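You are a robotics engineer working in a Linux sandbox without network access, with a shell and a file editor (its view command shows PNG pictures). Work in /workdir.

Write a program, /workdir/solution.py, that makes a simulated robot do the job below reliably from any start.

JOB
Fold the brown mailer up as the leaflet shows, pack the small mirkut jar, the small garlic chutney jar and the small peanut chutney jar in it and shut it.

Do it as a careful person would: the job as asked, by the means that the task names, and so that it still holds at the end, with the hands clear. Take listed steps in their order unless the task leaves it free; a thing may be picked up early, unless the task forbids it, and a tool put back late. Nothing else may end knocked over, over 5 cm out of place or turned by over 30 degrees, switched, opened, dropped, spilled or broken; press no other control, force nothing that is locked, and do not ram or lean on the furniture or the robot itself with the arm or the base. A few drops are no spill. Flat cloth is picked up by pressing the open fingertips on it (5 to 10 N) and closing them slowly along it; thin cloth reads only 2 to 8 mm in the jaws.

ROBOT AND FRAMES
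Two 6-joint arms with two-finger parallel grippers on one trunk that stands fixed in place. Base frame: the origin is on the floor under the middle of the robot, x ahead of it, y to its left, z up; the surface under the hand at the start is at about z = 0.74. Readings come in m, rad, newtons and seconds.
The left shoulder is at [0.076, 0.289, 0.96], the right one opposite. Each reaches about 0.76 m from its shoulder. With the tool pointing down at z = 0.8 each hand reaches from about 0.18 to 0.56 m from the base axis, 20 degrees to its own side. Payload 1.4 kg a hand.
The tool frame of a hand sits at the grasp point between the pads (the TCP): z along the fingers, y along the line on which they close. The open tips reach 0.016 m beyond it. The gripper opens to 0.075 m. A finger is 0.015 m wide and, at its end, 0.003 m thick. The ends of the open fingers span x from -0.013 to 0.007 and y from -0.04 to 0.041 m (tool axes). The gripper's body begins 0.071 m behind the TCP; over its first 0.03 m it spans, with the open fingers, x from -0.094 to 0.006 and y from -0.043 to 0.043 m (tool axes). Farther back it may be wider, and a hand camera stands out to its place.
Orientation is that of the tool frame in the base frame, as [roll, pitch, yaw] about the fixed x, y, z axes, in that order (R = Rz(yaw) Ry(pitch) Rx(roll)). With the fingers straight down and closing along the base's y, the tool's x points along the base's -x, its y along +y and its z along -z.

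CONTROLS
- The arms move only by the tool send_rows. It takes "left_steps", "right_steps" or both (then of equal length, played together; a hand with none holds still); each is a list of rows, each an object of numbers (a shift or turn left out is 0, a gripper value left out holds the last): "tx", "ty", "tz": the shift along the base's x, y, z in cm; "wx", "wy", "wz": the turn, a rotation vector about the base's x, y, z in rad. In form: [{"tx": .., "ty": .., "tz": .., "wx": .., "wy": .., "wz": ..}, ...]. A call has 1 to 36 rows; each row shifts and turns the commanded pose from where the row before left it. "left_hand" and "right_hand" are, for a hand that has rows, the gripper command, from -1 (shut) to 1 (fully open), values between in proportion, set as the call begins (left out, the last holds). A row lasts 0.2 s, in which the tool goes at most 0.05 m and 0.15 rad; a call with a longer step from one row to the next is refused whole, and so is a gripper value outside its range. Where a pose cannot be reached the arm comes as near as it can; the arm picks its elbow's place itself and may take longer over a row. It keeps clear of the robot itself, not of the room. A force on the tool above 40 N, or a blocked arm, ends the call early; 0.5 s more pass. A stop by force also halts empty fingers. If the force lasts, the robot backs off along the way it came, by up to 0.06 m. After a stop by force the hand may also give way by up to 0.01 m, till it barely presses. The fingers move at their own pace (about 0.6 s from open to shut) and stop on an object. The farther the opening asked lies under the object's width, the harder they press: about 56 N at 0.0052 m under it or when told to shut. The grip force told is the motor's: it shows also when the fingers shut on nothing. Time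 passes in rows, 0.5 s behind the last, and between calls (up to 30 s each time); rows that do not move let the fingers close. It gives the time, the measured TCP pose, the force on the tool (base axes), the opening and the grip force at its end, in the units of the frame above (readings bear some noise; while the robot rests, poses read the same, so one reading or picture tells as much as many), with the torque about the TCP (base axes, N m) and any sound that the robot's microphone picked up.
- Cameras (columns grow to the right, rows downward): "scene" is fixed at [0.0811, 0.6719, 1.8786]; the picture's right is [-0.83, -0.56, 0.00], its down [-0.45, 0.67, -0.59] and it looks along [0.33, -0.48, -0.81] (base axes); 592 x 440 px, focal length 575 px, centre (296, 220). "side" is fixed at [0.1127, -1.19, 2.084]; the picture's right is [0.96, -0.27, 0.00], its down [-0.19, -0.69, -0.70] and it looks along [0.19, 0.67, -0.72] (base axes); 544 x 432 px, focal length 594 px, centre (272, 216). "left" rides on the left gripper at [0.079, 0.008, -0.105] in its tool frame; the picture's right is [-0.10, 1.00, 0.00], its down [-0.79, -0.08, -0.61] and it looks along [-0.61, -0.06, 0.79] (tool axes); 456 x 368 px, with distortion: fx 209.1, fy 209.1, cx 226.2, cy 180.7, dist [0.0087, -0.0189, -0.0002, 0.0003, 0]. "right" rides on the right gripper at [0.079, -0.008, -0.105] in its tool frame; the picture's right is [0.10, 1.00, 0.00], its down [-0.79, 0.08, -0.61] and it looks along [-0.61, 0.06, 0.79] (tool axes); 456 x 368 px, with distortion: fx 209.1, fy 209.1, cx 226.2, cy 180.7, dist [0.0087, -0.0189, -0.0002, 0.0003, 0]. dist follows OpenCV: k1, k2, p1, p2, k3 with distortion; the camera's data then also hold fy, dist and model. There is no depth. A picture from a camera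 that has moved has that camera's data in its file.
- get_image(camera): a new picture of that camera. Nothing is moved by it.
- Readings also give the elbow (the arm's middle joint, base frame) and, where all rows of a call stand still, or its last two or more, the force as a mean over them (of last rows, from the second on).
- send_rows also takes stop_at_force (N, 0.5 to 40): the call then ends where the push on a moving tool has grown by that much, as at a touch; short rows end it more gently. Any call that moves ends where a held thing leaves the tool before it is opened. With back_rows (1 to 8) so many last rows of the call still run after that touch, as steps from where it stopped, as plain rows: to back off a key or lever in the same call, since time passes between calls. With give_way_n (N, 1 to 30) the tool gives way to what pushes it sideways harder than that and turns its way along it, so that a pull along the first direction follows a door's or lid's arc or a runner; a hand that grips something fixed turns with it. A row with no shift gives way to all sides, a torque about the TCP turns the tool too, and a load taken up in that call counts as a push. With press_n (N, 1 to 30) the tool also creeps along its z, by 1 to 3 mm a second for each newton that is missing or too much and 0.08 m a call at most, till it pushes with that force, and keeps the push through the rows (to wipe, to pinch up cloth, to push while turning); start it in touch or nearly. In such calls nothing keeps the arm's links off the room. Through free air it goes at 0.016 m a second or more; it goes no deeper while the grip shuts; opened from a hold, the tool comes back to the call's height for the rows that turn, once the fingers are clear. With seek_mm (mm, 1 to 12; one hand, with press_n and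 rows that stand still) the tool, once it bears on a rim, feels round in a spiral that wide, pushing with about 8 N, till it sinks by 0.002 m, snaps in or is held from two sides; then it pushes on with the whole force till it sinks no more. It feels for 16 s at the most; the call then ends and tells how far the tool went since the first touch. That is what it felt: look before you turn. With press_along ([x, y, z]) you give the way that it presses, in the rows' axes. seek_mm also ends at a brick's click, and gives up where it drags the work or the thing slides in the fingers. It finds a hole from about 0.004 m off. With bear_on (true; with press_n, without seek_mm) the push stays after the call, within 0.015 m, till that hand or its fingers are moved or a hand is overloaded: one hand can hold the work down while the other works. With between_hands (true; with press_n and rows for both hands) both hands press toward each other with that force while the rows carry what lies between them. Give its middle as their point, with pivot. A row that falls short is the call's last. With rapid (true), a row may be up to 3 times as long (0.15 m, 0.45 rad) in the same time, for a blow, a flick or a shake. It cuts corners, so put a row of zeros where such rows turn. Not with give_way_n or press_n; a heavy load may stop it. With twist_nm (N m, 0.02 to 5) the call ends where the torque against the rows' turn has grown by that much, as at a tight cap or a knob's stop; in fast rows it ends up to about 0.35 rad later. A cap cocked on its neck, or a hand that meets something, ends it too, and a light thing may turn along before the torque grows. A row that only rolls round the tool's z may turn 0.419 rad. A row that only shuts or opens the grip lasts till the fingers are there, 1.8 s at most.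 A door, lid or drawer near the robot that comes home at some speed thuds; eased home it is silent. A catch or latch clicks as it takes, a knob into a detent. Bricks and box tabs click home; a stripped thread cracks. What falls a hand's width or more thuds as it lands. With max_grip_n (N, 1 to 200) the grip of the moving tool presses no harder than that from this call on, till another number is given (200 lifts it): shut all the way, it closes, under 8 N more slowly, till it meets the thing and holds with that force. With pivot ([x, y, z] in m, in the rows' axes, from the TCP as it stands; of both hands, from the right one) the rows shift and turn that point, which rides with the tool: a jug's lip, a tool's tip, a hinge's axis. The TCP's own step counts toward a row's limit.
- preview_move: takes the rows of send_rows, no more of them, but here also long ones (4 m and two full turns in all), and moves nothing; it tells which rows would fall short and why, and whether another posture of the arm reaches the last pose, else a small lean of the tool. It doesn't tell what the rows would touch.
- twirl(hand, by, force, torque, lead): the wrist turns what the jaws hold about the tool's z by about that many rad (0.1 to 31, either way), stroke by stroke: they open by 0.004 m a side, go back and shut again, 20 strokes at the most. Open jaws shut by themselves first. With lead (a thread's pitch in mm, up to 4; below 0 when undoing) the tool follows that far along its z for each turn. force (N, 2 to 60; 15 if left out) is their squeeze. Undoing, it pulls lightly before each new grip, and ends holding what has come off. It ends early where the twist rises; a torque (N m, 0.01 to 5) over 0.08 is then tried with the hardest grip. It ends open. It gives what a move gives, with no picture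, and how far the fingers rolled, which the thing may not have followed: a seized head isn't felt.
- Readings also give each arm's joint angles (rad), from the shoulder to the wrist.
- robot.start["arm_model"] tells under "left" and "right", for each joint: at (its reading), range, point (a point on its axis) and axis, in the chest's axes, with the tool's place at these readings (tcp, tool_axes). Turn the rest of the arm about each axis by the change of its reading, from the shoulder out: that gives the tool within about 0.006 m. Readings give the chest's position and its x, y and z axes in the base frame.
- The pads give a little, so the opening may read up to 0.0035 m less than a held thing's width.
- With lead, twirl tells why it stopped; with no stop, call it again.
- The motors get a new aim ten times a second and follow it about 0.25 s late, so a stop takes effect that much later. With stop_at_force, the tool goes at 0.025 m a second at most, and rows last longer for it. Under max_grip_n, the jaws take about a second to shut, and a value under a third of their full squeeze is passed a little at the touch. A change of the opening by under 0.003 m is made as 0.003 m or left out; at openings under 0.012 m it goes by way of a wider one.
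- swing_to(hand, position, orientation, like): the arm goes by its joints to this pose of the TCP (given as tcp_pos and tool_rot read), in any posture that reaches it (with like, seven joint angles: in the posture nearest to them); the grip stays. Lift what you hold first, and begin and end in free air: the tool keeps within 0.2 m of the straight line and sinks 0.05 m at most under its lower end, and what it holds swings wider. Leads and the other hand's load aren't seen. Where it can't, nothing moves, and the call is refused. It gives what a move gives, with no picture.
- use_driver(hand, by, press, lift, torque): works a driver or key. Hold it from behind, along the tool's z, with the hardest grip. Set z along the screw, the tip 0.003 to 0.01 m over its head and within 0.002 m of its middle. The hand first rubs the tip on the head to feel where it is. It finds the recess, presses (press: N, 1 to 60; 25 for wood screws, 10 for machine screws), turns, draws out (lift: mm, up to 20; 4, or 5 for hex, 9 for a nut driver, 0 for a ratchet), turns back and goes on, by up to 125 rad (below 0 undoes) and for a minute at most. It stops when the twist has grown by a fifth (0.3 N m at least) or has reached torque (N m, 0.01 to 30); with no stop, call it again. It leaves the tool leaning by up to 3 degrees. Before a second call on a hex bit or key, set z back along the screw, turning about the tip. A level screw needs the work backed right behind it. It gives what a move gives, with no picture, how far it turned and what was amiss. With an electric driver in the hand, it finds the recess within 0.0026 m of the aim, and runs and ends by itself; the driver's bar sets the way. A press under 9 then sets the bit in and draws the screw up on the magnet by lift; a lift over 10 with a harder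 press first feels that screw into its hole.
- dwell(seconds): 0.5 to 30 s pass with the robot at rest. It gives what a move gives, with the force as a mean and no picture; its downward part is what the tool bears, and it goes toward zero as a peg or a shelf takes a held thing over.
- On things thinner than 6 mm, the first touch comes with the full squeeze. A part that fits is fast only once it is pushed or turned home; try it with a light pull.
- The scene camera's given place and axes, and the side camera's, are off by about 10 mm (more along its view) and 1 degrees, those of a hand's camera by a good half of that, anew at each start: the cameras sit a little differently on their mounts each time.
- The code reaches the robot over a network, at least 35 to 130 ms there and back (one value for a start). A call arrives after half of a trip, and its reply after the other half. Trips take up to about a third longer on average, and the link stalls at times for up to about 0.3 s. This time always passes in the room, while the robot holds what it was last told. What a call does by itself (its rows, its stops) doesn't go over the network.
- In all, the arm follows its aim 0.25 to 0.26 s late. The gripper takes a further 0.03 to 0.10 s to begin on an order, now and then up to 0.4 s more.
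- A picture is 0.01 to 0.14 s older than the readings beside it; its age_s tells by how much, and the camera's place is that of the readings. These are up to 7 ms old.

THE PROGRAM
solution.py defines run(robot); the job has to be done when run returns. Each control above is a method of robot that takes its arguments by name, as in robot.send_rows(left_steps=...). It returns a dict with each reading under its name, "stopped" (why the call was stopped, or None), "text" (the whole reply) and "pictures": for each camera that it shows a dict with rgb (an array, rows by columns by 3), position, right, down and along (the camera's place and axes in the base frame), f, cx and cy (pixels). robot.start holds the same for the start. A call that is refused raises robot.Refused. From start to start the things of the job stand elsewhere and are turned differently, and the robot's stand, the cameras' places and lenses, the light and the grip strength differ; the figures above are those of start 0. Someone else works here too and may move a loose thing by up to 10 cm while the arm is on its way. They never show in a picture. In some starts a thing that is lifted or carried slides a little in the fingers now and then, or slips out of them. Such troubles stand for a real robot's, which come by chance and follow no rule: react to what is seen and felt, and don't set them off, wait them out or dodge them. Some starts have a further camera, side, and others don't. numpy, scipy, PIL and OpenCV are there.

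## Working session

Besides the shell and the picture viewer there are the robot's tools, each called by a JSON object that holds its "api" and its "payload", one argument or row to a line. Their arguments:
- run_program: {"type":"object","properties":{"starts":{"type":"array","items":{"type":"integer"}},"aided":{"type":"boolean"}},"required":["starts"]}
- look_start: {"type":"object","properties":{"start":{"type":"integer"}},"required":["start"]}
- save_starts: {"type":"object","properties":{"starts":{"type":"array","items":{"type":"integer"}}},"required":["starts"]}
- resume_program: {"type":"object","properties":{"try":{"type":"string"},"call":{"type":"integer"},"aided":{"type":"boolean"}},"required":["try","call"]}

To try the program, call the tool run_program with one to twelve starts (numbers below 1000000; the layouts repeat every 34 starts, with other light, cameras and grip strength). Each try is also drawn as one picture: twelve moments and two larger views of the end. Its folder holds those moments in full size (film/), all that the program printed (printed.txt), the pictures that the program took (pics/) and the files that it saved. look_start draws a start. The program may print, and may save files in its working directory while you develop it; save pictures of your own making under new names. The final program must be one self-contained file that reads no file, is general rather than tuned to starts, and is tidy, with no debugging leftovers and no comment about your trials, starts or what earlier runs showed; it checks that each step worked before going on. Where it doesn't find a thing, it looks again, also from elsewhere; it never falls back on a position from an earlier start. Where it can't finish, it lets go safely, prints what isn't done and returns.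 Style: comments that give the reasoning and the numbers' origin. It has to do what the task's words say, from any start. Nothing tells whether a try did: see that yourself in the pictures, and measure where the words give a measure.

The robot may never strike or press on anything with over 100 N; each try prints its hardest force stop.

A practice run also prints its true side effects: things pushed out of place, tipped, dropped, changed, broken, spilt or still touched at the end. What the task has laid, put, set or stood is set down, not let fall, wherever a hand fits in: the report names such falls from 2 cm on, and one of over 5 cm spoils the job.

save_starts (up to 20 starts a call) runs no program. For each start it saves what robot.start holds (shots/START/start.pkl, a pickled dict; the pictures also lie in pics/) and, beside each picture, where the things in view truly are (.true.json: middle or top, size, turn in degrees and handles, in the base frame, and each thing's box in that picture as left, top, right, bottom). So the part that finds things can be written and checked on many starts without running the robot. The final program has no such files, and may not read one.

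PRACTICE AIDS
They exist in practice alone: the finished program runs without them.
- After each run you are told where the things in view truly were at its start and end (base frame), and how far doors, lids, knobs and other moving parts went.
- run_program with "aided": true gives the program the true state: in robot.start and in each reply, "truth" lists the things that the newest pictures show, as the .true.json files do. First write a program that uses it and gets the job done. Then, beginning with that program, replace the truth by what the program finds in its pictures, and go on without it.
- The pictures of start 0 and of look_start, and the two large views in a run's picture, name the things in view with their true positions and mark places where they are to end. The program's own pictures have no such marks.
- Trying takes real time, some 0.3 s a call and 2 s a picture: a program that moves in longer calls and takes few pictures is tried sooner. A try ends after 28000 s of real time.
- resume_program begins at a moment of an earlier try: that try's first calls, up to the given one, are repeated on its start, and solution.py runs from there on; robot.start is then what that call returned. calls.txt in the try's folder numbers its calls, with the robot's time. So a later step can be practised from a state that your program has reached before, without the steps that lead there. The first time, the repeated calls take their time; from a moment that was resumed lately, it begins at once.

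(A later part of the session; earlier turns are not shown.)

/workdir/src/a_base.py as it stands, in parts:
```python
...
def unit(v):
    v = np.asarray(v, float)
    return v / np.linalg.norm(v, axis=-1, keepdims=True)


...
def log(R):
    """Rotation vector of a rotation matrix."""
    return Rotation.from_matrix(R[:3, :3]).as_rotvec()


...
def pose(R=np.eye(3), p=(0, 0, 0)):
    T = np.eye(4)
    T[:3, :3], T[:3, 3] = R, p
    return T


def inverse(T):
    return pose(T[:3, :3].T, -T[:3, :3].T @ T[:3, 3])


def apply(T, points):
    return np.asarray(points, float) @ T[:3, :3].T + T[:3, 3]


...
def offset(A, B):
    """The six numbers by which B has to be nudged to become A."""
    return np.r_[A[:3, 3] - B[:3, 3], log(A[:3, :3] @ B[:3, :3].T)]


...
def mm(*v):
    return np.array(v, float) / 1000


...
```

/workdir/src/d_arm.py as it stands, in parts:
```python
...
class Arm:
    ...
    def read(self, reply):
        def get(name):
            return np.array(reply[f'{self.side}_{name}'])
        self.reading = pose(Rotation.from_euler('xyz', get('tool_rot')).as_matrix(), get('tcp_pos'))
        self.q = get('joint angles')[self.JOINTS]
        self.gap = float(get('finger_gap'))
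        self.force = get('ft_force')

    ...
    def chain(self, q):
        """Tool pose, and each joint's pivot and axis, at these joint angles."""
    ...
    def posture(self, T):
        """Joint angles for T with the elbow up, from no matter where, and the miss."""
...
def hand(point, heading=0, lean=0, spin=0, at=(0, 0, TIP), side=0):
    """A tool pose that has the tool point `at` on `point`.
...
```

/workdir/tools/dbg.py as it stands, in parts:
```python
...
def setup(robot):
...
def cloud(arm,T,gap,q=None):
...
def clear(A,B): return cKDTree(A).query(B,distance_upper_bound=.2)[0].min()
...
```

```bash
cd /workdir && cat src/c_view.py src/e_setup.py tools/dbg.py tools/mk.sh tools/off.py tools/lib.py tools/sheet.py
```

```text
# ---------------------------------------------------------------- pictures

def sample(image, uv):
    """Bilinear samples of an image; NaN outside it."""
    grid = uv.reshape(-1, uv.shape[-2], 2).astype('f')
    values = cv2.remap(image, grid[..., 0], grid[..., 1], cv2.INTER_LINEAR,
                       borderMode=cv2.BORDER_CONSTANT, borderValue=(np.nan,) * 3)
    return values.reshape(uv.shape[:-1] + image.shape[2:])


def given_pose(picture):
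    axes = np.column_stack([picture['right'], picture['down'], picture['along']])
    return pose(Rotation.from_matrix(axes).as_matrix(), picture['position'])


def peak(response, positions, width):
    """Strength and sub-sample position of each row's highest peak."""
    top = response.max(1)
    near = np.abs(np.arange(response.shape[1]) - response.argmax(1)[:, None]) < width
    weight = np.maximum(response - 0.5 * top[:, None], 0) * near
    return top, (weight * positions).sum(1) / (weight.sum(1) + 1e-9)


class View:
    """A picture with the best known pose of its camera."""

    def __init__(self, picture, T):
        self.picture, self.T = picture, T
        self.rgb = cv2.GaussianBlur(picture['rgb'].astype('f'), (0, 0), 0.7)
        red, green, _ = cv2.split(self.rgb)
        # Red less green over brightness hardly depends on the light: about +0.1 on the
        # card, -0.1 on the table and 0 on the robot, the tray and the walls.
        self.warmth = (red - green) / (self.rgb.sum(-1) + 15)

    def project(self, points, T=None):
        cam = self.picture
        v = apply(inverse(self.T if T is None else T), points)
        depth = np.maximum(v[..., 2], 1e-4)
        a, b = v[..., 0] / depth, v[..., 1] / depth
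        if 'dist' in cam:
            k1, k2, p1, p2, k3 = cam['dist']
            r = np.minimum(a * a + b * b, 2.5)  # the lens model holds inside the picture only
            g = 1 + r * (k1 + r * (k2 + r * k3))
            a, b = a * g + 2 * p1 * a * b + p2 * (r + 2 * a * a), b * g + p1 * (r + 2 * b * b) + 2 * p2 * a * b
        uv = np.stack([cam['cx'] + cam['f'] * a, cam['cy'] + cam.get('fy', cam['f']) * b], -1)
        return np.clip(uv, -5000, 5000)

    def rays(self, uv):
        cam = self.picture
        K = np.array([[cam['f'], 0, cam['cx']], [0, cam.get('fy', cam['f']), cam['cy']], [0, 0, 1]], float)
        flat = cv2.undistortPoints(np.array(uv, float).reshape(-1, 1, 2), K,
                                   np.array(cam.get('dist', [0] * 5), float))[:, 0]
        return unit(np.c_[flat, np.ones(len(flat))]) @ self.T[:3, :3].T

    def on_level(self, uv, z):
        """Where the rays through these pixels meet the level z."""
        rays = self.rays(uv)
        return self.T[:3, 3] + rays * ((z - self.T[2, 3]) / rays[:, 2])[:, None]

    def across(self, points, tangents, outward, T=None):
        """Pixels of edge points, and unit pixel normals that point to the outward side."""
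        uv = self.project(points, T)
        t = self.project(points + 1e-4 * tangents, T) - uv
        n = np.c_[t[:, 1], -t[:, 0]] / (np.linalg.norm(t, axis=1)[:, None] + 1e-12)
        return uv, n * np.sign(((self.project(points + 1e-4 * outward, T) - uv) * n).sum(1))[:, None]


def search_blank(view, yaws=range(-180, 180, 4)):
    """Pose of the flat blank in one picture and the share of it that matched.

    The picture is drawn as a map of the table, and the die-cut is slid over that map:
    it should cover card, with table all round it.
    """
    cell, half = 0.005, 66  # 0.33 m either way holds the blank and its margin
    xs, ys = np.arange(-0.1, 1.1, cell), np.arange(-0.6, 0.85, cell)
    ground = np.stack(np.broadcast_arrays(xs[None], ys[:, None], TABLE), -1)
    warmth = np.nan_to_num(sample(view.warmth, view.project(ground)))
    card = (ramp(warmth, 0.03, 0.06) * ramp(warmth, 0.20, 0.16)).astype('f')  # redder is wood
    table = ramp(warmth, -0.015, -0.045).astype('f')
    best = (-np.inf, None)
    for yaw in yaws:
        inside = np.zeros((2 * half + 1,) * 2, 'f')
        for panel in PANELS.values():
            corners = (panel.outline @ turn(Z, yaw).T)[:, :2] / cell + half
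            cv2.fillPoly(inside, [np.round(corners * 16).astype('i')], 1, shift=4)
        margin = cv2.dilate(inside, np.ones((9, 9))) - inside
        score = (cv2.filter2D(card, -1, inside - 1.5 * margin, borderType=cv2.BORDER_CONSTANT)
                 + cv2.filter2D(table, -1, margin - 1.5 * inside, borderType=cv2.BORDER_CONSTANT))
        score /= inside.sum() + margin.sum()
        j, i = np.unravel_index(score.argmax(), score.shape)
        if score[j, i] > best[0]:
            best = (score[j, i], on_table(xs[i], ys[j], yaw))
    return best[1], best[0]


def sight_blank(view, box, T, reaches=(12, 8, 5, 3, 3)):
    """Camera pose from the flat blank's outline, beginning at T.

    Returns the pose and the square root of its information matrix, or None if too
    little of the outline fits. reaches: how many pixels each round searches.
    """
    points, normals = apply(box, EDGE_POINTS), EDGE_NORMALS @ box[:3, :3].T
    # A near edge ends at the card's underside, a far edge at its upper side.
    points[:, 2] -= CARD / 2 * np.sign(((T[:3, 3] - points) * normals).sum(1))
    first, slack = T, np.diag(1 / np.r_[[0.02] * 3, [0.06] * 3] ** 2)
    for reach in reaches:
        uv, n = view.across(points, np.cross(Z, normals), normals, T)
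        s = np.arange(-reach - 3, reach + 3.1, 0.5)
        v = sample(view.warmth, uv[:, None] + s[:, None] * n[:, None])
        step = np.where((v[:, :-12] > 0.04) & (v[:, 12:] < -0.02), v[:, 4:-8] - v[:, 8:-4], 0)
        strength, shift = peak(np.nan_to_num(step), s[6:-6], 5)
        ok = strength > 0.025
        if ok.sum() < 70:
            return None
        found = uv + shift[:, None] * n
        for _ in range(4):
            def misses(x):
                return ((view.project(points[ok], nudged(T, x)) - found[ok]) * n[ok]).sum(1)
            r = misses(np.zeros(6))
            J, w = jacobian(misses, np.zeros(6), r), 1 / (1 + (5 * r / reach) ** 2)
            information = J.T @ (J * w[:, None]) + slack
            T = nudged(T, -np.linalg.solve(information, J.T @ (w * r) + slack @ offset(T, first)))
    if np.mean(np.abs(r) < 1) < 0.75:
        return None
    # Edges are good to about 0.6 px; the joints' play adds some 0.3 mm and 2 mrad.
    spread = 0.36 * np.linalg.inv(information) + np.diag(np.r_[[3e-4] * 3, [2e-3] * 3] ** 2)
    return T, np.linalg.cholesky(np.linalg.inv(spread)).T


def finger_outline():
    """Points, tangents and outward directions of the open fingers' outline (tool frame),
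    as the hand's camera sees it: up the pad's slanted edge, over the tip, down the back."""
    corners = np.array([mm(-38.1, 0, -30), mm(-5.9, 0, 16), mm(7.3, 0, 16),
                        mm(7.3, 2.7, 16), mm(7.3, 7.4, -11), mm(7.3, 16.9, -34)]) + MAX_GAP / 2 * Y
    rows = []
    for s in (1, -1):
        c = corners * [1, s, 1]
        for a, b, n, out in zip(c, c[1:], (12, 3, 2, 8, 12), (-s * Y, -s * Y, Z, s * Y, s * Y)):
            rows += [(a + t * (b - a), unit(b - a), out) for t in np.linspace(0, 1, n + 2)[1:-1]]
    return [np.array(column) for column in zip(*rows)]


def sight_fingers(pictures, mount):
    """The camera's pose on the tool, from the dark open fingers in its own pictures.

    The mean of several pictures blurs all but the fingers. mount is the given pose,
    which is good to about 5 mm and half a degree.
    """
    view = View(pictures[0], mount)
    points, tangents, outward = finger_outline()
    mean = np.mean([p['rgb'] for p in pictures], 0).astype('f')
    light = np.log(cv2.GaussianBlur(mean, (0, 0), 0.6).max(-1) + 10)
    soft = cv2.GaussianBlur(light, (0, 0), 1.0)
    shifts = np.stack(np.meshgrid(*[np.arange(-27, 28, 1.5)] * 2), -1).reshape(-1, 1, 2)
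    best = (-np.inf, None)
    for closer in np.arange(-0.015, 0.016, 0.003):
        uv, n = view.across(points, tangents, outward, mount @ pose(p=closer * Z))
        contrast = sample(soft, shifts + uv + 2.5 * n) - sample(soft, shifts + uv - 2.5 * n)
        score = np.nansum(np.clip(contrast, -0.3, 0.4), 1)
        if score.max() > best[0]:
            sideways = -shifts[score.argmax(), 0] * (0.125 - closer) / view.picture['f']  # fingers at 0.125 m
            best = (score.max(), np.r_[mount[:3, :3] @ np.r_[sideways, closer], 0, 0, 0])
    x = best[1]
    for reach in (5, 3, 2):
        uv, n = view.across(points, tangents, outward, nudged(mount, x))
        s = np.arange(-reach - 1, reach + 1.1, 0.25)
        v = np.exp(sample(light, uv[:, None] + s[:, None] * n[:, None]))
        strength, shift = peak(np.nan_to_num((v[:, 8:] - v[:, :-8]) / v.mean(1)[:, None]), s[4:-4], 6)
        found, ok = uv + shift[:, None] * n, strength > 0.15
        x = least_squares(lambda x: np.r_[((view.project(points, nudged(mount, x)) - found) * n).sum(1) * ok / 0.4,
                                          x / np.r_[[0.005] * 3, [0.008] * 3]],
                          x, loss='soft_l1', x_scale=1e-3).x
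    return nudged(mount, x)


# ---------------------------------------------------------------- finding the blank

def sign(arm):
    return 1 if arm.side == 'left' else -1


def parked(arm):
    """A high pose beside the work, clear of the other arm and of the cameras' view."""
    return hand((0.30, sign(arm) * 0.42, 0.97), heading=sign(arm) * 10)


def find_blank(rig):
    """The flat blank's pose by the fixed cameras, or None."""
    found = [search_blank(rig.look(camera)) for camera in rig.fixed]
    box, share = max(found, key=lambda f: f[1])
    return box if share > 0.35 else None


def viewpoints(arm, box):
    """Poses from which the hand's camera sees most of the blank, with every joint in
    a different place each time, so that their errors can be told apart."""
    s, shoulder = sign(arm), arm.pivots[0]
    middle = apply(box, mm(30, 0, 0))
    bearing = np.degrees(np.arctan2(*(middle - shoulder)[1::-1]))
    far = np.clip(np.linalg.norm((middle - shoulder)[:2]), 0.30, 0.47)
    for swing, radius, height, heading, lean, spin in (
            (0, far - 0.06, 0.17, 0, 0, 0), (22, far + 0.0, 0.10, -70, 15, 0), (12, far + 0.03, 0.07, -30, 35, 70),
            (-3, far + 0.05, 0.10, 0, 25, -60), (-14, far - 0.03, 0.12, 30, 15, 20), (5, far - 0.12, 0.09, -10, 10, 0)):
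        angle = np.radians(bearing + s * swing)
        point = np.r_[shoulder[:2] + radius * np.array([np.cos(angle), np.sin(angle)]), TABLE + height]
        yield hand(point, bearing + s * heading, lean, s * spin)


def calibrate_arm(rig, arm, box):
    """Sight the blank from several postures; the number of sightings that worked."""
    pictures = []
    for T in viewpoints(arm, box):
        if arm.command_for(T, arm.command_q)[2] > 0.03:
            continue
        rig.move({arm: T}, speed=0.22, hold=2, gaps={arm: MAX_GAP})
        view = rig.look(arm.side)
        pictures.append(view.picture)
        begin = view.T
        if len(arm.sightings) < 2:  # still up to some 40 px off: match the whole shape first
            seen, _ = search_blank(view, yaw_of(box) + np.arange(-10, 11, 2))
            begin = box @ inverse(seen) @ view.T
        sighting = sight_blank(view, box, begin)
        if sighting:
            arm.sightings.append((arm.reading, arm.q, *sighting))
            arm.calibrate()
    arm.mount = sight_fingers(pictures, arm.mount)
    arm.calibrate()
    return len(arm.sightings)


def calibrate(rig):
    """Bring both arms and the fixed cameras into one frame, that of the flat blank."""
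    rig.move({arm: parked(arm) for arm in rig.arms.values()}, speed=0.22, hold=1)
    box = find_blank(rig)
    for camera in rig.fixed:
        view = rig.look(camera)
        seen, _ = search_blank(view, yaw_of(box) + np.arange(-6, 7, 1.5))
        sighting = sight_blank(view, box, box @ inverse(seen) @ view.T)
        if sighting:
            rig.fixed[camera] = sighting[0]
    for arm in rig.arms.values():
        calibrate_arm(rig, arm, box)
        rig.move({arm: parked(arm)}, speed=0.22)
    return box


# ---------------------------------------------------------------- DEV ONLY
import pickle, os, time
np.set_printoptions(precision=1,suppress=True,linewidth=200)
SH={'front wall':'F','back wall':'B','right front ear':'rfe','left front ear':'lfe','right back ear':'rbe','left back ear':'lbe','right outer wall':'rO','right wall top':'rT','right inner wall':'rI','left outer wall':'lO','left wall top':'lT','left inner wall':'lI','lid':'L','right lid wing':'rW','left lid wing':'lW','tuck flap':'T'}
LONG={'F':'front','B':'back','rfe':'right front ear','lfe':'left front ear','rbe':'right back ear','lbe':'left back ear','rO':'right outer','rT':'right rim','rI':'right inner','lO':'left outer','lT':'left rim','lI':'left inner','L':'lid','rW':'right wing','lW':'left wing','T':'tuck'}
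class G: n=0; gauge=np.eye(4); ang={}; seen={}
_take=Rig.take
def take(self,reply):
    _take(self,reply)
    for t in reply.get('truth',[]): G.seen[t['name']]=t
    extra={k:v for k,v in reply.items() if not any(k.endswith(e) for e in ('stopped','text','_pos','_rot','force','moment','_gap','angles','elbow','z of','position','axes','truth','pictures','arm_model')) and k!='t'}
    if extra: print('   extra',extra)
    if reply.get('stopped'): print('   STOP',reply['stopped'])
Rig.take=take
def truth(rig): return {t['name']:t for t in rig.reply.get('truth',[])}
def true_box(rig):
    m=truth(rig).get('brown mailer') or G.seen['brown mailer']; return G.gauge@on_table(*m['centre'][:2],m['yaw']+90)
def true_angles(rig): return {LONG[v]:G.seen['brown mailer '+k]['now'] for k,v in SH.items() if 'brown mailer '+k in G.seen}
def say(rig,tag='',*arms,box=None):
    T=truth(rig); o=f"[{rig.reply['t']:.0f}] {tag}: "
    if 'brown mailer' in T: m=T['brown mailer']; o+=f"({m['centre'][0]*1e3:.0f},{m['centre'][1]*1e3:.0f},{m['centre'][2]*1e3-741:.0f}) y{m['yaw']+90:.0f} t{m['tilt']} "
    o+=' '.join(f"{v}={T['brown mailer '+k]['now']:.0f}" for k,v in SH.items() if 'brown mailer '+k in T and abs(T['brown mailer '+k]['now'])>1.5)
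    for a in arms:
        b=true_box(rig) if box is None else box; e=offset(a.aim,a.tool); Rb=b[:3,:3]
        o+=f"\n    {a.side[0]} tip{apply(inverse(b)@a.tool,[0,0,TIP])*1e3} lag{e[:3]@Rb*1e3}{np.degrees(e[3:]@Rb)} F{a.force@Rb} g{a.gap*1e3:.1f}"
    print(o)
def snap(rig,tag,cams=('scene','side','left','right'),box=None):
    out={};Ts={}
    for c in cams:
        if c not in rig.fixed and c not in rig.arms: continue
        r=rig.robot.get_image(camera=c); out[c]=r['pictures'][c]; Ts[c]=rig.fixed[c] if c in rig.fixed else rig.arms[c].tool@rig.arms[c].mount
        if 'truth' in r:
            rig.reply['truth']=r['truth']
            for t in r['truth']: G.seen[t['name']]=t
    d=dict(pics=out,Ts=Ts,last={k:v for k,v in rig.reply.items() if k!='pictures'},tools={s:(a.tool,a.gap) for s,a in rig.arms.items()},gauge=G.gauge,ang=true_angles(rig))
    if box is not None: d['centre']=box[:3,3]+[0,0,.04]; d['box']=box
    elif G.seen: d['box']=true_box(rig)
    pickle.dump(d,open(f'snap_{G.n:02d}_{tag.replace(" ","_")}.pkl','wb')); G.n+=1
def startno(): return os.getcwd().split('start')[-1].split('_')[0]
def setup(robot):
    "calibrated rig, cached per start"
    robot=Counted(robot); rig=Rig(robot); rig.take(robot.start); f=f'/workdir/cache/cal{startno()}.pkl'
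    if os.path.exists(f):
        box,rig.fixed,c=pickle.load(open(f,'rb'))
        for s,a in rig.arms.items(): a.errors,a.mount,a.sightings=c[s]
    else:
        box=calibrate(rig); data=(box,rig.fixed,{s:(a.errors,a.mount,a.sightings) for s,a in rig.arms.items()})
        pickle.dump(data,open('cal.pkl','wb'))
        try: pickle.dump(data,open(f,'wb'))
        except OSError as e: print(e)
        for a in rig.arms.values(): print(a.side,len(a.sightings),np.degrees(a.errors[:6]),a.errors[6:9]*1e3,np.degrees(a.errors[9:]))
    if 'truth' in robot.start:
        m=[t for t in robot.start['truth'] if t['name']=='brown mailer'][0]; G.gauge=box@inverse(on_table(*m['centre'][:2],m['yaw']+90))
    return rig,box

_cf=Arm.command_for
def command_for(self,T,q):
    o=_cf(self,T,q); G.miss=max(getattr(G,'miss',0),o[2]); return o
Arm.command_for=command_for
_mv=Rig.move
def move(self,*a,**k):
    G.miss=0; o=_mv(self,*a,**k)
    if G.miss>0.002: print(f'   MISS {G.miss*1e3:.0f} mm')
    return o
Rig.move=move


# ---- collision cloud of a hand (tool frame) and arm
from scipy.spatial import cKDTree, ConvexHull
def _hull(P,step=.006):
    P=np.array(P,float)/1e3; out=[]
    for s in ConvexHull(P).simplices:
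        a,b,c=P[s]; n=int(max(np.linalg.norm(b-a),np.linalg.norm(c-a),np.linalg.norm(c-b))/step)+1
        out+=[a+(b-a)*i/n+(c-a)*j/n for i in range(n+1) for j in range(n+1-i)]
    return np.unique(np.round(np.array(out)/.002),axis=0)*.002
_F=_hull([(x,y,z) for x0,x1,t,z in((-6,7,2.7,16),(-25,7,7.4,-11),(-41,7,17,-34),(-55,7,21,-46),(-94,7,23,-64)) for x in(x0,x1) for y in(0,t)])
_c=[(np.cos(a),np.sin(a)) for a in np.arange(0,6.28,.524)]
_B=np.vstack([_hull([(x,y,z) for x in(-94,6) for y in(-45,45) for z in(-68,-101)]),_hull([(-44+34*c,34*s,z) for c,s in _c for z in(-101,-200)]),
   _hull([(x,y,z) for x in(72,98) for y in(-20,20) for z in(-97,-124)]),_hull([(x,y,z) for x in(0,80) for y in(-6,6) for z in(-110,-124)])])
def cloud(arm,T,gap,q=None):
    P=apply(T,np.vstack([_B,_F+[0,gap/2,0],(_F+[0,gap/2,0])*[1,-1,1]]))
    if q is not None:
        _,pv,ax=arm.chain(q); j4=apply(T,mm(-44,0,-166)); ex=[]
        for a,b,r in((pv[2],pv[3],.035),(pv[3],j4,.042)):
            u=unit(np.cross(b-a,[.3,.5,.8])); v=np.cross(unit(b-a),u)
            ex+=[a+(b-a)*t+r*(c*u+s*v) for t in np.linspace(-.1,1.1,16) for c,s in _c]
        P=np.vstack([P,ex])
    return P
def clear(A,B): return cKDTree(A).query(B,distance_upper_bound=.2)[0].min()
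_play=Rig.play
def play(self,plans,gaps,options):
    t0=time.process_time(); n=len(next(iter(plans.values()))); worst=(1,0); low=1
    if getattr(G,'check',True):
      for i in sorted(set(list(range(n-1,0,-4)))):
        C=[]
        for a in (self.left,self.right):
            c,q=plans[a][i] if a in plans else (a.reading,a.q); T=a.true(c,q); T[2,3]+=max(0,TABLE-apply(T,[0,0,TIP])[2])
            C.append(cloud(a,T,gaps.get(a,a.gap),q)); low=min(low,apply(T,_B)[:,2].min()-TABLE)
        worst=min(worst,(clear(C[0][::3],C[1][::3]),i))
      if worst[0]<.015: print(f'   CLOSE hands {worst[0]*1e3:.0f} mm at row {worst[1]}/{n}')
      if low<.012: print(f'   LOW body {low*1e3:.0f} mm')
    o=_play(self,plans,gaps,options)
    G.log=getattr(G,'log',[])+[(a.side,a.command_q,a.q,a.force,np.array(self.reply[a.side+'_moment'])) for a in plans]; pickle.dump(G.log,open('log.pkl','wb'))
    return o
Rig.play=play

# ---- checkpoints: mark(job,'name') saves; resume('RUN','name') restores when run through resume_program
class Counted:
    def __init__(s,r,n=0): s._r=r; G.calls=n; s.start=r.start; s.Refused=r.Refused
    def __getattr__(s,k):
        f=getattr(s._r,k)
        def g(*a,**kw): G.calls+=1; return f(*a,**kw)
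        return g
def mark(rig,name,*state):
    r=rig.robot; rig.robot=None
    pickle.dump((rig,state,G.calls,G.gauge,G.seen),open(f'mark_{name}.pkl','wb')); rig.robot=r; print(f'== {name} call {G.calls}')
def restore(robot,run,name):
    import glob,sys,types
    class U(pickle.Unpickler):
        def find_class(s,m,n): return globals()[n] if n in globals() and not m.startswith('numpy') else super().find_class(m,n)
    rig,state,n,G.gauge,G.seen=U(open(glob.glob(f'/workdir/runs/{run}_*/mark_{name}.pkl')[0],'rb')).load()
    rig.robot=Counted(robot,n)
    if 'truth' in robot.start: rig.reply['truth']=robot.start['truth']
    return (rig,*state)
#!/bin/bash
cd /workdir; cat src/*.py tools/dbg.py - > solution.py; python3 -m py_compile solution.py
exec(open('/workdir/tools/lib.py').read()); exec(open('/workdir/tools/dbg.py').read())
class FR: start=shot(0)[0]
rig=Rig(FR); L,R=rig.left,rig.right
BOXES=[on_table(*b) for b in((.40,.12,0),(.43,.12,0),(.39,.26,0))]
def chk(tag,gl=0,gr=0,fl=None,fr=None,**P):
    o=tag+': '
    for b in BOXES:
        C=[]
        for k,T in P.items():
            a=L if k=='l' else R; f=fl if k=='l' else fr; W=b@T if f is None else a.pushing(b@T,f); q,m=a.posture(W); mg=np.minimum(q-a.limits[:,0],a.limits[:,1]-q); 
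            o+=f"{k}:"+(f"MISS{m*1e3:.0f}" if m>1e-3 else f"j{mg.argmin()+1}={np.degrees(mg.min()):.0f}")+' '; C.append(cloud(a,W,gl if k=='l' else gr,q))
        if len(C)==2: o+=f"d{clear(*C)*1e3:.0f} "
        o+='| '
    print(o,'low',[int(apply(T,_B)[:,2].min()*1e3) for T in P.values()])
def h(p,*a,**k): return hand(mm(*p),*a,**k)
import glob,pickle,json,sys
exec(''.join(open(f).read() for f in sorted(glob.glob('/workdir/src/*.py'))))
np.set_printoptions(precision=3,suppress=True,linewidth=200)
def shot(n):
    s=pickle.load(open(f'/workdir/shots/{n}/start.pkl','rb')); T={}
    for f in glob.glob(f'/workdir/shots/{n}/pics/*.true.json')+glob.glob(f'/workdir/shots/{n}/*.true.json'):
        j=json.load(open(f)); j=j if isinstance(j,list) else j.get('things',j)
        for t in j: T[t['name']]=t
    return s,T
"sheet.py RUN cams [idx range] : contact sheet of snaps -> v/s.png ; cam may be 'scene:zoom' (crop about box)"
import sys,glob,pickle,cv2,numpy as np
run=sorted(glob.glob(f'/workdir/runs/{sys.argv[1]}*'))[-1] if sys.argv[1]!='last' else sorted(glob.glob('/workdir/runs/*'))[-1]
cams=sys.argv[2].split(','); fs=sorted(glob.glob(run+'/snap_*.pkl'))
if len(sys.argv)>3 and sys.argv[3]!='all': fs=[fs[i] for i in eval('np.r_['+sys.argv[3]+']') if i<len(fs)]
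cols=int(sys.argv[4]) if len(sys.argv)>4 else 4
W=int(sys.argv[5]) if len(sys.argv)>5 else 400
H=int(W*0.8); tiles=[]; c0=np.array([.4,.1,.77])
for f in fs:
    d=pickle.load(open(f,'rb'))
    for t in d['last'].get('truth',[]):
        if t['name']=='brown mailer': c0=np.array(t['centre'])+[0,0,.04]
    if 'centre' in d: c0=d['centre']
    for c in cams:
        if c not in d['pics']: continue
        p=d['pics'][c]; im=p['rgb'][:,:,::-1]
        if c in('scene','side'):
            v=c0-p['position']; z=v@p['along']; u=p['cx']+p['f']*(v@p['right'])/z; w=p['cy']+p['f']*(v@p['down'])/z
            k=W/(p['f']*0.52/z); im=cv2.warpAffine(np.ascontiguousarray(im),np.array([[k,0,W/2-k*u],[0,k,H/2-k*w]]),(W,H),flags=cv2.INTER_CUBIC)
        else: im=cv2.resize(im[::-1,::-1],(W,H),interpolation=cv2.INTER_CUBIC)
        im=np.ascontiguousarray(im); cv2.putText(im,f.split('snap_')[1][:-4]+' '+c,(3,13),0,0.45,(0,255,255),1,cv2.LINE_AA); tiles.append(im)
while len(tiles)%cols: tiles.append(np.zeros_like(tiles[0]))
cv2.imwrite('/workdir/v/s.png',np.vstack([np.hstack(tiles[i:i+cols]) for i in range(0,len(tiles),cols)]))
```

```bash
cd /workdir && awk '/^def run/,0' solution.py; ls runs; ls cache; tail -30 runs/022_start0/printed.txt
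```

```text
def run(robot):
    rig,box=setup(robot); L,R=rig.left,rig.right
    H=lambda p,*a,**k: box@hand(mm(*p),*a,**k)
    V=lambda *f: box[:3,:3]@np.array(f,float)
    pad=mm(0,15,16)
    hold=H((95,-10,3),0,8,-60,side=-15)
    W=lambda x,z,lean=8,side=0,at=pad: H((x,-40,z),0,lean,90,at=at,side=side)
    rig.swing({L:pose(p=.05*Z)@hold,R:W(-135,50)},gaps={L:0,R:.03})
    rig.move({L:pose(p=.008*Z)@hold,R:W(-135,8)},speed=.1)
    rig.move({L:hold,R:W(-135,0)},speed=.03)
    rig.move({L:L.pushing(hold,V(-2,-2,-27)),R:R.pushing(W(-135,0),V(0,0,-4),pad)},speed=.06,hold=1); say(rig,'down',L,R)
    def arc(a,n,t):
        c,s=np.cos(np.radians(a)),np.sin(np.radians(a))
        return R.pushing(W(56.5-180*c,180*s,8),V(n*c+t*s,0,-n*s+t*c),pad)
    rig.move({R:[arc(0,2,-4),arc(0,9,-3)]},speed=.06,hold=1); say(rig,f'push',R)
    for a,n,t in ((6,9,1),(14,9,2),(22,9,2),(32,8,1),(45,7,1),(55,6,1)):
        rig.move({R:arc(a,n,t)},speed=.08); say(rig,f'a{a}',R)
    snap(rig,'top')
    rig.move({R:W(-135,140)},speed=.1,hold=2); say(rig,'rel'); snap(rig,'rel')
003_start0
004_start0
005_start0
006_start0
007_start0
008_start0
009_start0
010_start0
010_start6
011_start0
012_start0
013_start0
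014_start0
015_start0
016_start0
017_start0
018_start0
019_start0
020_start0
021_start0
022_start0
cal0.pkl
[9] down: (384,118,1) y6 t0 
    l tip[90.3 -7.7 -1.5] lag[-69.9  32.3 -74.9][ 6.8 13.5 -0.5] F[-1.5  1.8 28.2] g0.0
    r tip[-120.1  -40.     1.7] lag[ -3.6  -3.6 -10. ][-0.8  0.7 -0.1] F[1.4 0.5 4.9] g30.3
[11] push: (384,118,1) y6 t0 
    r tip[-101.9  -41.2    3.3] lag[45.2  7.   7.9][ 2.1 -8.9 -0.4] F[-9.2 -1.4  3.4] g30.9
[12] a6: (385,117,4) y6 t3 B=3
    r tip[-101.9  -40.    15.6] lag[47.8  8.5 23. ][  2.8 -10.1  -0.4] F[-8.8 -0.4 -2. ] g30.9
   extra {'right hand out of reach, approached as far as the arm can': 'row 2 (row 2: the arm would meet the other arm; short by 0.006 m and 0.0 rad)'}
[13] a14: (385,117,9) y6 t9 F=5 B=9 rO=2 lO=2
    r tip[-99.1 -39.9  37.5] lag[0. 0. 0.][0. 0. 0.] F[-5.   3.9 -0.3] g30.9
   extra {'right hand out of reach, approached as far as the arm can': 'row 1 (row 1: the arm would meet the other arm; short by 0.012 m and 0.035 rad)'}
[14] a22: (385,117,10) y6 t9 F=5 B=9 rO=2 lO=2
    r tip[-98.9 -40.1  37.8] lag[0. 0. 0.][0. 0. 0.] F[-9.3 -1.  -0.9] g30.9
   extra {'right hand out of reach, approached as far as the arm can': 'row 1 (row 1: the arm would meet the other arm; short by 0.015 m and 0.017 rad)'}
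[15] a32: (385,117,10) y6 t9 F=5 B=9 rO=2 lO=2
    r tip[-98.8 -40.1  37.9] lag[0. 0. 0.][0. 0. 0.] F[-8.8 -0.2 -0.9] g30.9
   extra {'right hand out of reach, approached as far as the arm can': 'row 1 (row 1: the arm would meet the other arm; short by 0.015 m and 0.017 rad)'}
[16] a45: (385,117,10) y6 t9 F=5 B=9 rO=2 lO=2
    r tip[-98.8 -40.1  37.9] lag[0. 0. 0.][0. 0. 0.] F[-8.3 -0.6 -0.3] g30.9
   CLOSE hands 12 mm at row 9/10
   extra {'right hand out of reach, approached as far as the arm can': 'row 1 (row 1: the arm would meet the other arm; short by 0.015 m and 0.0 rad)'}
[17] a55: (385,117,10) y6 t9 F=5 B=9 rO=2 lO=2
    r tip[-98.8 -40.1  37.9] lag[0. 0. 0.][0. 0. 0.] F[-9.1 -0.5  0. ] g30.9
   extra {'right hand out of reach, approached as far as the arm can': 'row 1 (row 1: the arm would meet the other arm; short by 0.018 m and 0.0 rad)'}
[18] rel: (385,117,10) y6 t9 F=5 B=9 rO=2 lO=2
```

View /workdir/start0/pics/000_scene.png

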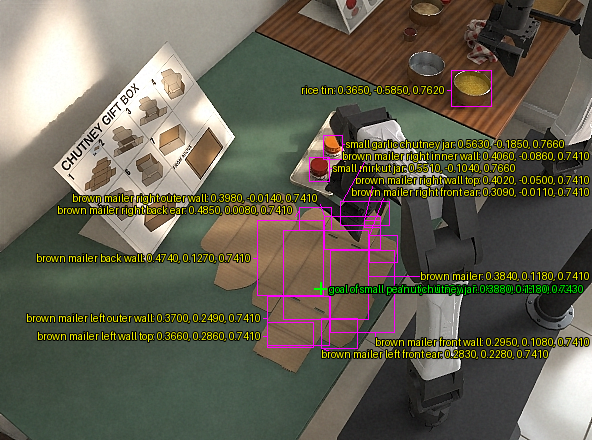

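```bash
cd /workdir && cat > /tmp/t.py <<'E'
exec(open('tools/off.py').read())
for run in ('022','021','020'):
    lg=pickle.load(open(glob.glob(f'runs/{run}_*/log.pkl')[0],'rb'))
    cur={}
    print(run)
    for side,cq,q,f,m in lg:
        cur[side]=(cq,q)
        if len(cur)==2:
            o=[]
            for i,j in((0,0),(1,0),(1,1)):
                A=cloud(L,L.chain(cur['left'][i])[0],0,cur['left'][i]); B=cloud(R,R.chain(cur['right'][j])[0],.03,cur['right'][j])
                o.append(clear(A,B)*1e3)
            print(side,np.array(o))
E
python3 /tmp/t.py; cat runs/022_start0/calls.txt | cut -c1-250 | head -20
```

```text
022
right [69.  69.4 68.6]
left [62.4 62.8 62.2]
right [84.3 85.1 82.8]
left [82.6 83.5 81.2]
right [87.4 88.2 86. ]
left [66.9 84.7 82.5]
right [71.  91.5 85.1]
right [44.4 68.8 77.3]
right [42.9 55.3 68. ]
right [43.  54.9 54.9]
right [42.6 54.6 54.6]
right [42.6 54.6 54.6]
right [42.6 54.6 54.6]
right [42.6 54.6 54.6]
right [42.3 54.1 54.1]
021
right [43.4 43.2 44.4]
left [46.7 48.5 50. ]
right [43.3 45.5 45.4]
left [43.4 45.  45. ]
left [28.3 40.7 40.7]
right [23.9 33.6 35.2]
right [18.4 37.7 35.5]
right [17.8  0.9 19.2]
right [33.6  0.8  0.5]
right [56.2 44.6 42.8]
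right [23.9 33.6 35.3]
right [18.4 37.7 34.5]
right [14.2  0.6 19. ]
right [31.1  0.4  0.6]
right [56.2 44.6 42.2]
right [23.9 33.6 35.6]
right [18.4 37.7 34.1]
right [14.2  0.6 17.2]
right [31.1  0.4  0.8]
right [56.2 44.6 43.3]
right [23.9 33.6 34.7]
right [18.4 37.7 34.9]
right [13.   0.4 16.9]
right [31.   0.9  7. ]
right [42.7  3.1  0.9]
right [56.2 44.6 45. ]
020
right [50.4 49.9 50.7]
left [56.2 57.9 58.7]
right [50.3 52.5 52. ]
left [51.2 52.6 52.2]
right [50.3 51.8 51.6]
left [42.7 47.7 47.6]
right [46.9 53.  48.5]
right [38.3 10.7 35.3]
right [38.2 12.1 34.8]
right [42.4 16.3 36.1]
right [47.6 20.6 18.4]
right [51.7 23.6 22.1]
right [58.2 27.1 25.4]
right [61.9 29.  28.3]
right [62.6 55.1 53.1]
1 4.1 s send_rows
2 5.3 s send_rows
3 6.3 s send_rows
4 9.2 s send_rows
5 11.3 s send_rows
6 12.3 s send_rows
7 13.3 s send_rows
8 14.1 s send_rows
9 15.0 s send_rows
10 15.8 s send_rows
11 16.7 s send_rows
12 16.7 s get_image
13 16.8 s get_image
14 16.9 s get_image
15 17.0 s get_image
16 17.8 s send_rows
17 17.9 s get_image
18 18.0 s get_image
19 18.1 s get_image
20 18.1 s get_image
```

```bash
cd /workdir && tools/mk.sh <<'E'
def run(robot):
    rig,box=setup(robot); L,R=rig.left,rig.right
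    rng=np.random.default_rng(0); out=[]
    def rows(seq): return [dict(zip(('tx','ty','tz','wx','wy','wz'),np.round(offset(b,a)*[100,100,100,1,1,1],6).tolist())) for a,b in zip(seq,seq[1:])]
    while len(out)<140:
        def rp(s,y): return hand((rng.uniform(.27,.5),y,rng.uniform(.72,.82)),rng.uniform(-90,30)*s,rng.uniform(-5,40),rng.choice([0,0,-90*s,rng.uniform(-90,90)]),side=-s*rng.uniform(-5,30))
        y=rng.uniform(.05,.2); A=rp(1,y); B=rp(-1,y-.22)
        B1=pose(p=.22*Y)@B
        if max(L.posture(A)[1],R.posture(B)[1],R.posture(pose(p=.15*Y)@B)[1])>1e-3: continue
        up=pose(p=.12*Z)
        ls=[L.command,pose(p=.1*Y)@up@A,A]; rs=[R.command,pose(p=-.1*Y)@up@B,B]
        for k in range(1,23): ls.append(A); rs.append(pose(p=.01*k*Y)@B)
        try: r=robot.preview_move(left_steps=rows(ls),right_steps=rows(rs))
        except robot.Refused as e: print('refused',e); out.append(None); continue
        out.append((A,B,r['text']))
        if len(out)<4: print(r['text'][:600]); print([k for k in r])
    pickle.dump(out,open('probe.pkl','wb'))
E
```

```text
(no output)
```

{"api": "run_program", "payload": {
  "starts": [0],
  "aided": true
}}

```text
start 0: the program ran to its end; ended at 15 s after 140 calls; force stops 0; side effects: none; picture: runs/023_start0/film.png
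truly, at the start (base frame, m): brown mailer middle [0.384, 0.118, 0.741], turned -84.0 degrees; small mirkut jar middle [0.551, -0.104, 0.766], turned -152.0 degrees; brown mailer inside top [0.388, 0.118, 0.743], turned -84.0 degrees; small garlic chutney jar middle [0.563, -0.185, 0.766], turned -152.0 degrees; small peanut chutney jar middle [0.575, -0.266, 0.766], turned -152.0 degrees; brown mailer front wall middle [0.295, 0.108, 0.741], turned to 0.0 degrees (shut 90.0, open 0.0); brown mailer right front ear middle [0.309, -0.011, 0.741], turned to -0.0 degrees (shut 90.0, open 0.0); brown mailer right outer wall middle [0.398, -0.014, 0.741], turned to -0.0 degrees (shut 90.0, open 0.0); brown mailer left front ear middle [0.283, 0.228, 0.741], turned to -0.0 degrees (shut 90.0, open 0.0); brown mailer right wall top middle [0.402, -0.05, 0.741], turned to 0.0 degrees (shut 90.0, open 0.0); brown mailer back wall middle [0.474, 0.127, 0.741], turned to -0.0 degrees (shut 90.0, open 0.0); brown mailer left outer wall middle [0.37, 0.249, 0.741], turned to -0.0 degrees (shut 90.0, open 0.0); brown mailer right back ear middle [0.485, 0.008, 0.741], turned to 0.0 degrees (shut 90.0, open 0.0); rice tin middle [0.365, -0.585, 0.762], turned -90.0 degrees; brown mailer right inner wall middle [0.406, -0.086, 0.741], turned to 0.0 degrees (shut 90.0, open 0.0); brown mailer left wall top middle [0.366, 0.286, 0.741], turned to 0.0 degrees (shut 90.0, open 0.0)
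truly, at the end (base frame, m): brown mailer middle [0.384, 0.118, 0.741], turned -84.0 degrees; small mirkut jar middle [0.551, -0.104, 0.766], turned -152.0 degrees; brown mailer inside top [0.388, 0.118, 0.743], turned -84.0 degrees; small garlic chutney jar middle [0.563, -0.185, 0.766], turned -152.0 degrees; small peanut chutney jar middle [0.575, -0.266, 0.766], turned -152.0 degrees; brown mailer front wall middle [0.295, 0.108, 0.741], turned to 0.0 degrees (shut 90.0, open 0.0); brown mailer right front ear middle [0.309, -0.011, 0.741], turned to -0.0 degrees (shut 90.0, open 0.0); brown mailer right outer wall middle [0.398, -0.014, 0.741], turned to -0.0 degrees (shut 90.0, open 0.0); brown mailer left front ear middle [0.283, 0.228, 0.741], turned to -0.0 degrees (shut 90.0, open 0.0); brown mailer right wall top middle [0.402, -0.05, 0.741], turned to 0.0 degrees (shut 90.0, open 0.0); brown mailer back wall middle [0.474, 0.127, 0.741], turned to -0.0 degrees (shut 90.0, open 0.0); brown mailer left outer wall middle [0.37, 0.249, 0.741], turned to -0.0 degrees (shut 90.0, open 0.0); brown mailer right back ear middle [0.485, 0.008, 0.741], turned to 0.0 degrees (shut 90.0, open 0.0); rice tin middle [0.365, -0.585, 0.762], turned -90.0 degrees; brown mailer right inner wall middle [0.406, -0.086, 0.741], turned to 0.0 degrees (shut 90.0, open 0.0); brown mailer left wall top middle [0.366, 0.286, 0.741], turned to 0.0 degrees (shut 90.0, open 0.0)
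truly, parts that move: brown mailer front wall turns from 90 (shut) to 0 (open) degrees: 0 at the start, 0 to 0 on the way, 0 at the end; brown mailer right front ear turns from 90 (shut) to 0 (open) degrees: -0 at the start, -0 to -0 on the way, -0 at the end; brown mailer right outer wall turns from 90 (shut) to 0 (open) degrees: -0 at the start, -0 to -0 on the way, -0 at the end; brown mailer left front ear turns from 90 (shut) to 0 (open) degrees: -0 at the start, -0 to -0 on the way, -0 at the end; brown mailer right wall top turns from 90 (shut) to 0 (open) degrees: 0 at the start, 0 to 0 on the way, 0 at the end; brown mailer back wall turns from 90 (shut) to 0 (open) degrees: -0 at the start, -0 to -0 on the way, -0 at the end; brown mailer left outer wall turns from 90 (shut) to 0 (open) degrees: -0 at the start, -0 to -0 on the way, -0 at the end; brown mailer right back ear turns from 90 (shut) to 0 (open) degrees: 0 at the start, 0 to 0 on the way, 0 at the end
every row is in reach
['stopped', 'text', 'every row is in reach', 'truth', 'pictures']
right hand would fall short: row 15, 16, 17, 18, 19, 20, 21, 22, 23, 24 (row 15: the arm would meet the other arm; short by 0.01 m and 0.0 rad; no clear posture reaches the last pose from here)
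['stopped', 'text', 'right hand would fall short', 'truth', 'pictures']
left hand would fall short: row 1, 2, 3, 4 (row 1: joint 6 at its end (1 is at the shoulder); short by 0.017 m and 0.192 rad; no clear posture reaches the last pose from here; it does with the tool turned by [0.262, -0.035, -0.052] rad about the base axes)
['stopped', 'text', 'left hand would fall short', 'truth', 'pictures']
```

```bash
cd /workdir && cat > /tmp/t.py <<'E'
exec(open('tools/off.py').read())
import re
out=pickle.load(open('runs/023_start0/probe.pkl','rb'))
D=[]
for o in out:
    if o is None: continue
    A,B,t=o
    m=re.search(r'right hand would fall short: [^(]*\(row (\d+): the arm would meet the other arm; short by ([\d.]+) m',t)
    if not m or int(m[1])<4 or re.search(r'left hand would fall short: row [12]\b',t): 
        continue
    k=int(m[1])-2; Bk=pose(p=(.01*k-float(m[2]))*Y)@B
    qa,qb=L.posture(A)[0],R.posture(Bk)[0]
    a,b=cloud(L,A,.075,qa),cloud(R,Bk,.075,qb)
    d,i=cKDTree(a).query(b); j=d.argmin()
    D.append((A,Bk,qa,qb))
    print(f'{d[j]*1e3:5.1f} short {m[2]}',np.round(apply(inverse(A),a[i[j]])*1e3),np.round(apply(inverse(Bk),b[j])*1e3))
pickle.dump(D,open('cache/probe.pkl','wb')); print(len(D))
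E
python3 /tmp/t.py | sort -n | awk 'NR%2==0'
```

```text
  0.2 short 0.004 [ -4. -59. -58.] [ -76.    4. -118.]
  0.2 short 0.007 [-94.  40. -92.] [-88. -44. -76.]
  0.2 short 0.011 [-94. -22. -70.] [-60.  57. -46.]
  0.3 short 0.004 [ -2. -42. -68.] [ -74.   16. -112.]
  0.3 short 0.004 [-80. -38. -68.] [ -86.    2. -100.]
  0.3 short 0.006 [-28. -44. -74.] [-42. -37. -16.]
  0.3 short 0.008 [-50. -60. -60.] [-88.  44. -88.]
  0.3 short 0.009 [-46. -42. -68.] [-54. -30. -68.]
  0.3 short 0.01 [-94. -12. -96.] [-94. -12. -80.]
  0.3 short 0.011 [-32. -53. -64.] [-90. -26. -68.]
  0.3 short 0.012 [-14. -60. -48.] [ 8. 47. -6.]
  0.4 short 0.004 [-40. -37. -24.] [-76.  -6. -68.]
  0.4 short 0.005 [  98.   12. -100.] [-50.  47. -64.]
  0.4 short 0.005 [-10. -44. -70.] [-50.  60. -58.]
  0.4 short 0.007 [ -26.  -28. -118.] [ 76.   6. -96.]
  0.4 short 0.007 [ -94.   -2. -100.] [-72. -60. -52.]
  0.4 short 0.008 [-26. -46. -64.] [-94.   6. -72.]
  0.4 short 0.01 [ -6. -44. -96.] [-88. -38. -64.]
  0.4 short 0.011 [  8. -53. -34.] [-60. -38. -60.]
  0.4 short 0.012 [-90. -39. -60.] [-42. -39. -16.]
  0.5 short 0.004 [-64. -42. -68.] [ -94.    0. -100.]
  0.5 short 0.007 [-44. -60. -64.] [ -54.   44. -100.]
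  0.5 short 0.008 [ -8. -55. -38.] [-86.  -2. -68.]
  0.5 short 0.01 [-50. -43. -64.] [-14.  37. -24.]
  0.5 short 0.01 [-82.  44. -70.] [ -4.  60. -52.]
  0.6 short 0.008 [  2. -59. -64.] [-90. -30. -68.]
  0.6 short 0.011 [-94.  -6. -72.] [-10.  60. -62.]
  0.7 short 0.01 [-82. -44. -86.] [-88. -47. -64.]
  0.9 short 0.005 [-38. -44. -76.] [-30.  47.  -8.]
  1.3 short 0.012 [-82. -59. -60.] [ -55.   40. -157.]
  2.0 short 0.005 [-90. -60. -60.] [ -68.   35. -162.]
  3.0 short 0.008 [-72.  62. -64.] [  8.  62. -64.]
  4.2 short 0.007 [-94. -62. -64.] [-94.  44. -98.]
  4.8 short 0.005 [-34. -52. -20.] [-94.  40. -68.]
 13.8 short 0.005 [-94.   0. -90.] [ 98.  20. -96.]
 23.5 short 0.01 [   6. -151. -285.] [ -86.   -9. -247.]
 28.9 short 0.012 [-40. -49. -16.] [-94. -62. -64.]
 30.8 short 0.008 [ -43.  -43. -165.] [-32.  62. -64.]
 42.0 short 0.005 [ -17.  -33. -174.] [-94.  26. -68.]
 44.2 short 0.004 [ -62.  -15. -239.] [ -53.  -42. -248.]
81
```

```bash
cd /workdir && cat > /tmp/t.py <<'E'
exec(open('tools/off.py').read())
D=pickle.load(open('cache/probe.pkl','rb'))
lg=pickle.load(open(glob.glob('runs/022_*/log.pkl')[0],'rb'))
qa=[l for l in lg if l[0]=='left'][-1][1]; qb=[l for l in lg if l[0]=='right'][5][1]
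D.append((L.chain(qa)[0],R.chain(qb)[0],qa,qb))
def link4(arm,T,q):
    _,pv,ax=arm.chain(q); o=apply(T,mm(-44,0,-166)); z=unit(o-pv[3]); y=ax[3]; 
    return pose(np.column_stack([np.cross(y,z),y,z]),o)
print(L.chain(L.rest)[1],L.chain(L.rest)[2], inverse(L.rest_tool)@link4(L,L.rest_tool,L.rest))
for A,B,qa,qb in D:
    a,b=cloud(L,A,.075,qa),cloud(R,B,.075,qb); d=clear(a,b)
    if d>.006:
        print(f'd {d*1e3:.0f}')
        for arm,T,q,o in((L,A,qa,b),(R,B,qb,a)):
            P=apply(inverse(link4(arm,T,q)),o); 
            for c in ((0,0,0),(.06,0,0),(-.06,0,0)):
                n=np.linalg.norm(P-c,axis=1); print('   ',arm.side,c,int(n.min()*1e3),np.round(P[n.argmin()]*1e3),end='')
            print()
E
python3 /tmp/t.py
```

```text
[[0.1 0.3 0.9]
 [0.1 0.3 1. ]
 [0.2 0.2 1.2]
 [0.4 0.1 1.2]
 [0.4 0.1 1.1]
 [0.4 0.1 1.1]] [[ 0.   0.  -1. ]
 [ 0.6  0.8  0. ]
 [ 0.6  0.8  0. ]
 [ 0.6  0.8  0. ]
 [ 0.8 -0.6 -0. ]
 [ 0.  -0.   1. ]] [[ 0.8 -0.6  0.  -0. ]
 [ 0.6  0.8 -0.   0. ]
 [-0.   0.   1.  -0.2]
 [ 0.   0.   0.   1. ]]
d 14
    left (0, 0, 0) 95 [-92. -24.   5.]    left (0.06, 0, 0) 125 [-18. -93.  31.]    left (-0.06, 0, 0) 40 [-92. -24.   5.]
    right (0, 0, 0) 137 [-40. 132.  -0.]    right (0.06, 0, 0) 136 [ 49. 110.  81.]    right (-0.06, 0, 0) 132 [-49. 132.   2.]
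d 29
    left (0, 0, 0) 172 [  60. -124.  103.]    left (0.06, 0, 0) 161 [  60. -124.  103.]    left (-0.06, 0, 0) 190 [  21. -170.   27.]
    right (0, 0, 0) 97 [-91.  32.  15.]    right (0.06, 0, 0) 154 [-91.  32.  15.]    right (-0.06, 0, 0) 46 [-91.  32.  15.]
d 44
    left (0, 0, 0) 90 [  3. -90.  -9.]    left (0.06, 0, 0) 105 [  8. -91.   8.]    left (-0.06, 0, 0) 99 [-21. -91. -15.]
    right (0, 0, 0) 91 [-91.  12.  -9.]    right (0.06, 0, 0) 151 [-91.  12.  -9.]    right (-0.06, 0, 0) 34 [-91.  12.  -9.]
d 24
    left (0, 0, 0) 122 [104. -33.  57.]    left (0.06, 0, 0) 74 [121. -38.  21.]    left (-0.06, 0, 0) 175 [100. -45.  57.]
    right (0, 0, 0) 92 [-79.  -5. -48.]    right (0.06, 0, 0) 142 [-69. -12. -61.]    right (-0.06, 0, 0) 50 [-81. -23. -40.]
d 30
    left (0, 0, 0) 93 [ 49. -76.  22.]    left (0.06, 0, 0) 55 [ 94. -41.  15.]    left (-0.06, 0, 0) 118 [  -1. -102.  -10.]
    right (0, 0, 0) 97 [-96.   4.  14.]    right (0.06, 0, 0) 156 [-95.   1.  19.]    right (-0.06, 0, 0) 38 [-97.   7.   9.]
d 44
    left (0, 0, 0) 164 [ -21. -163.  -15.]    left (0.06, 0, 0) 179 [ -10. -165.   15.]    left (-0.06, 0, 0) 165 [ -32. -163.    5.]
    right (0, 0, 0) 84 [-74.  40. -13.]    right (0.06, 0, 0) 139 [-72.  45.  -2.]    right (-0.06, 0, 0) 43 [-75.  39. -12.]
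d 58
    left (0, 0, 0) 172 [  54. -164.    3.]    left (0.06, 0, 0) 161 [  71. -161.    2.]    left (-0.06, 0, 0) 198 [  38. -172.    4.]
    right (0, 0, 0) 103 [-99.  -7. -28.]    right (0.06, 0, 0) 161 [-99.  -7. -28.]    right (-0.06, 0, 0) 45 [-104.   -2.   -7.]
d 42
    left (0, 0, 0) 83 [ 60. -57.  -6.]    left (0.06, 0, 0) 42 [ 84. -30. -17.]    left (-0.06, 0, 0) 128 [ 38. -82.   4.]
    right (0, 0, 0) 102 [-102.    5.    1.]    right (0.06, 0, 0) 161 [-96. -27.  30.]    right (-0.06, 0, 0) 42 [-102.    5.    1.]
d 34
    left (0, 0, 0) 158 [  55. -148.  -13.]    left (0.06, 0, 0) 146 [  62. -145.   15.]    left (-0.06, 0, 0) 184 [  39. -155.   -9.]
    right (0, 0, 0) 101 [-95. -11.  33.]    right (0.06, 0, 0) 158 [-95. -12.  33.]    right (-0.06, 0, 0) 44 [-100.   -7.   18.]
d 27
    left (0, 0, 0) 99 [-84. -37.  39.]    left (0.06, 0, 0) 149 [-65. -54.  62.]    left (-0.06, 0, 0) 49 [-102.  -20.   16.]
    right (0, 0, 0) 139 [-35. 132.  29.]    right (0.06, 0, 0) 140 [ 46. 129.  52.]    right (-0.06, 0, 0) 129 [-69. 129.  -4.]
d 21
    left (0, 0, 0) 62 [-29. -55.  -4.]    left (0.06, 0, 0) 96 [-11. -65.  -5.]    left (-0.06, 0, 0) 36 [-77. -32.  -4.]
    right (0, 0, 0) 110 [-37. 102. -15.]    right (0.06, 0, 0) 142 [-37. 102. -15.]    right (-0.06, 0, 0) 99 [-51.  97. -21.]
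d 31
    left (0, 0, 0) 72 [-24. -64.  24.]    left (0.06, 0, 0) 95 [  8. -73.  33.]    left (-0.06, 0, 0) 51 [-75. -49.   8.]
    right (0, 0, 0) 92 [-80.  34.  32.]    right (0.06, 0, 0) 142 [-66.  48.  47.]    right (-0.06, 0, 0) 49 [-81.  36.  26.]
d 36
    left (0, 0, 0) 92 [ 78. -48.  11.]    left (0.06, 0, 0) 43 [ 91. -31.  -1.]    left (-0.06, 0, 0) 143 [ 65. -66.  26.]
    right (0, 0, 0) 94 [-84. -37. -25.]    right (0.06, 0, 0) 150 [-84. -37. -25.]    right (-0.06, 0, 0) 50 [-97. -30. -15.]
```

```bash
cd /workdir && python3 tools/sheet.py 022 scene,side 0 2 700
```

```text
(no output)
```

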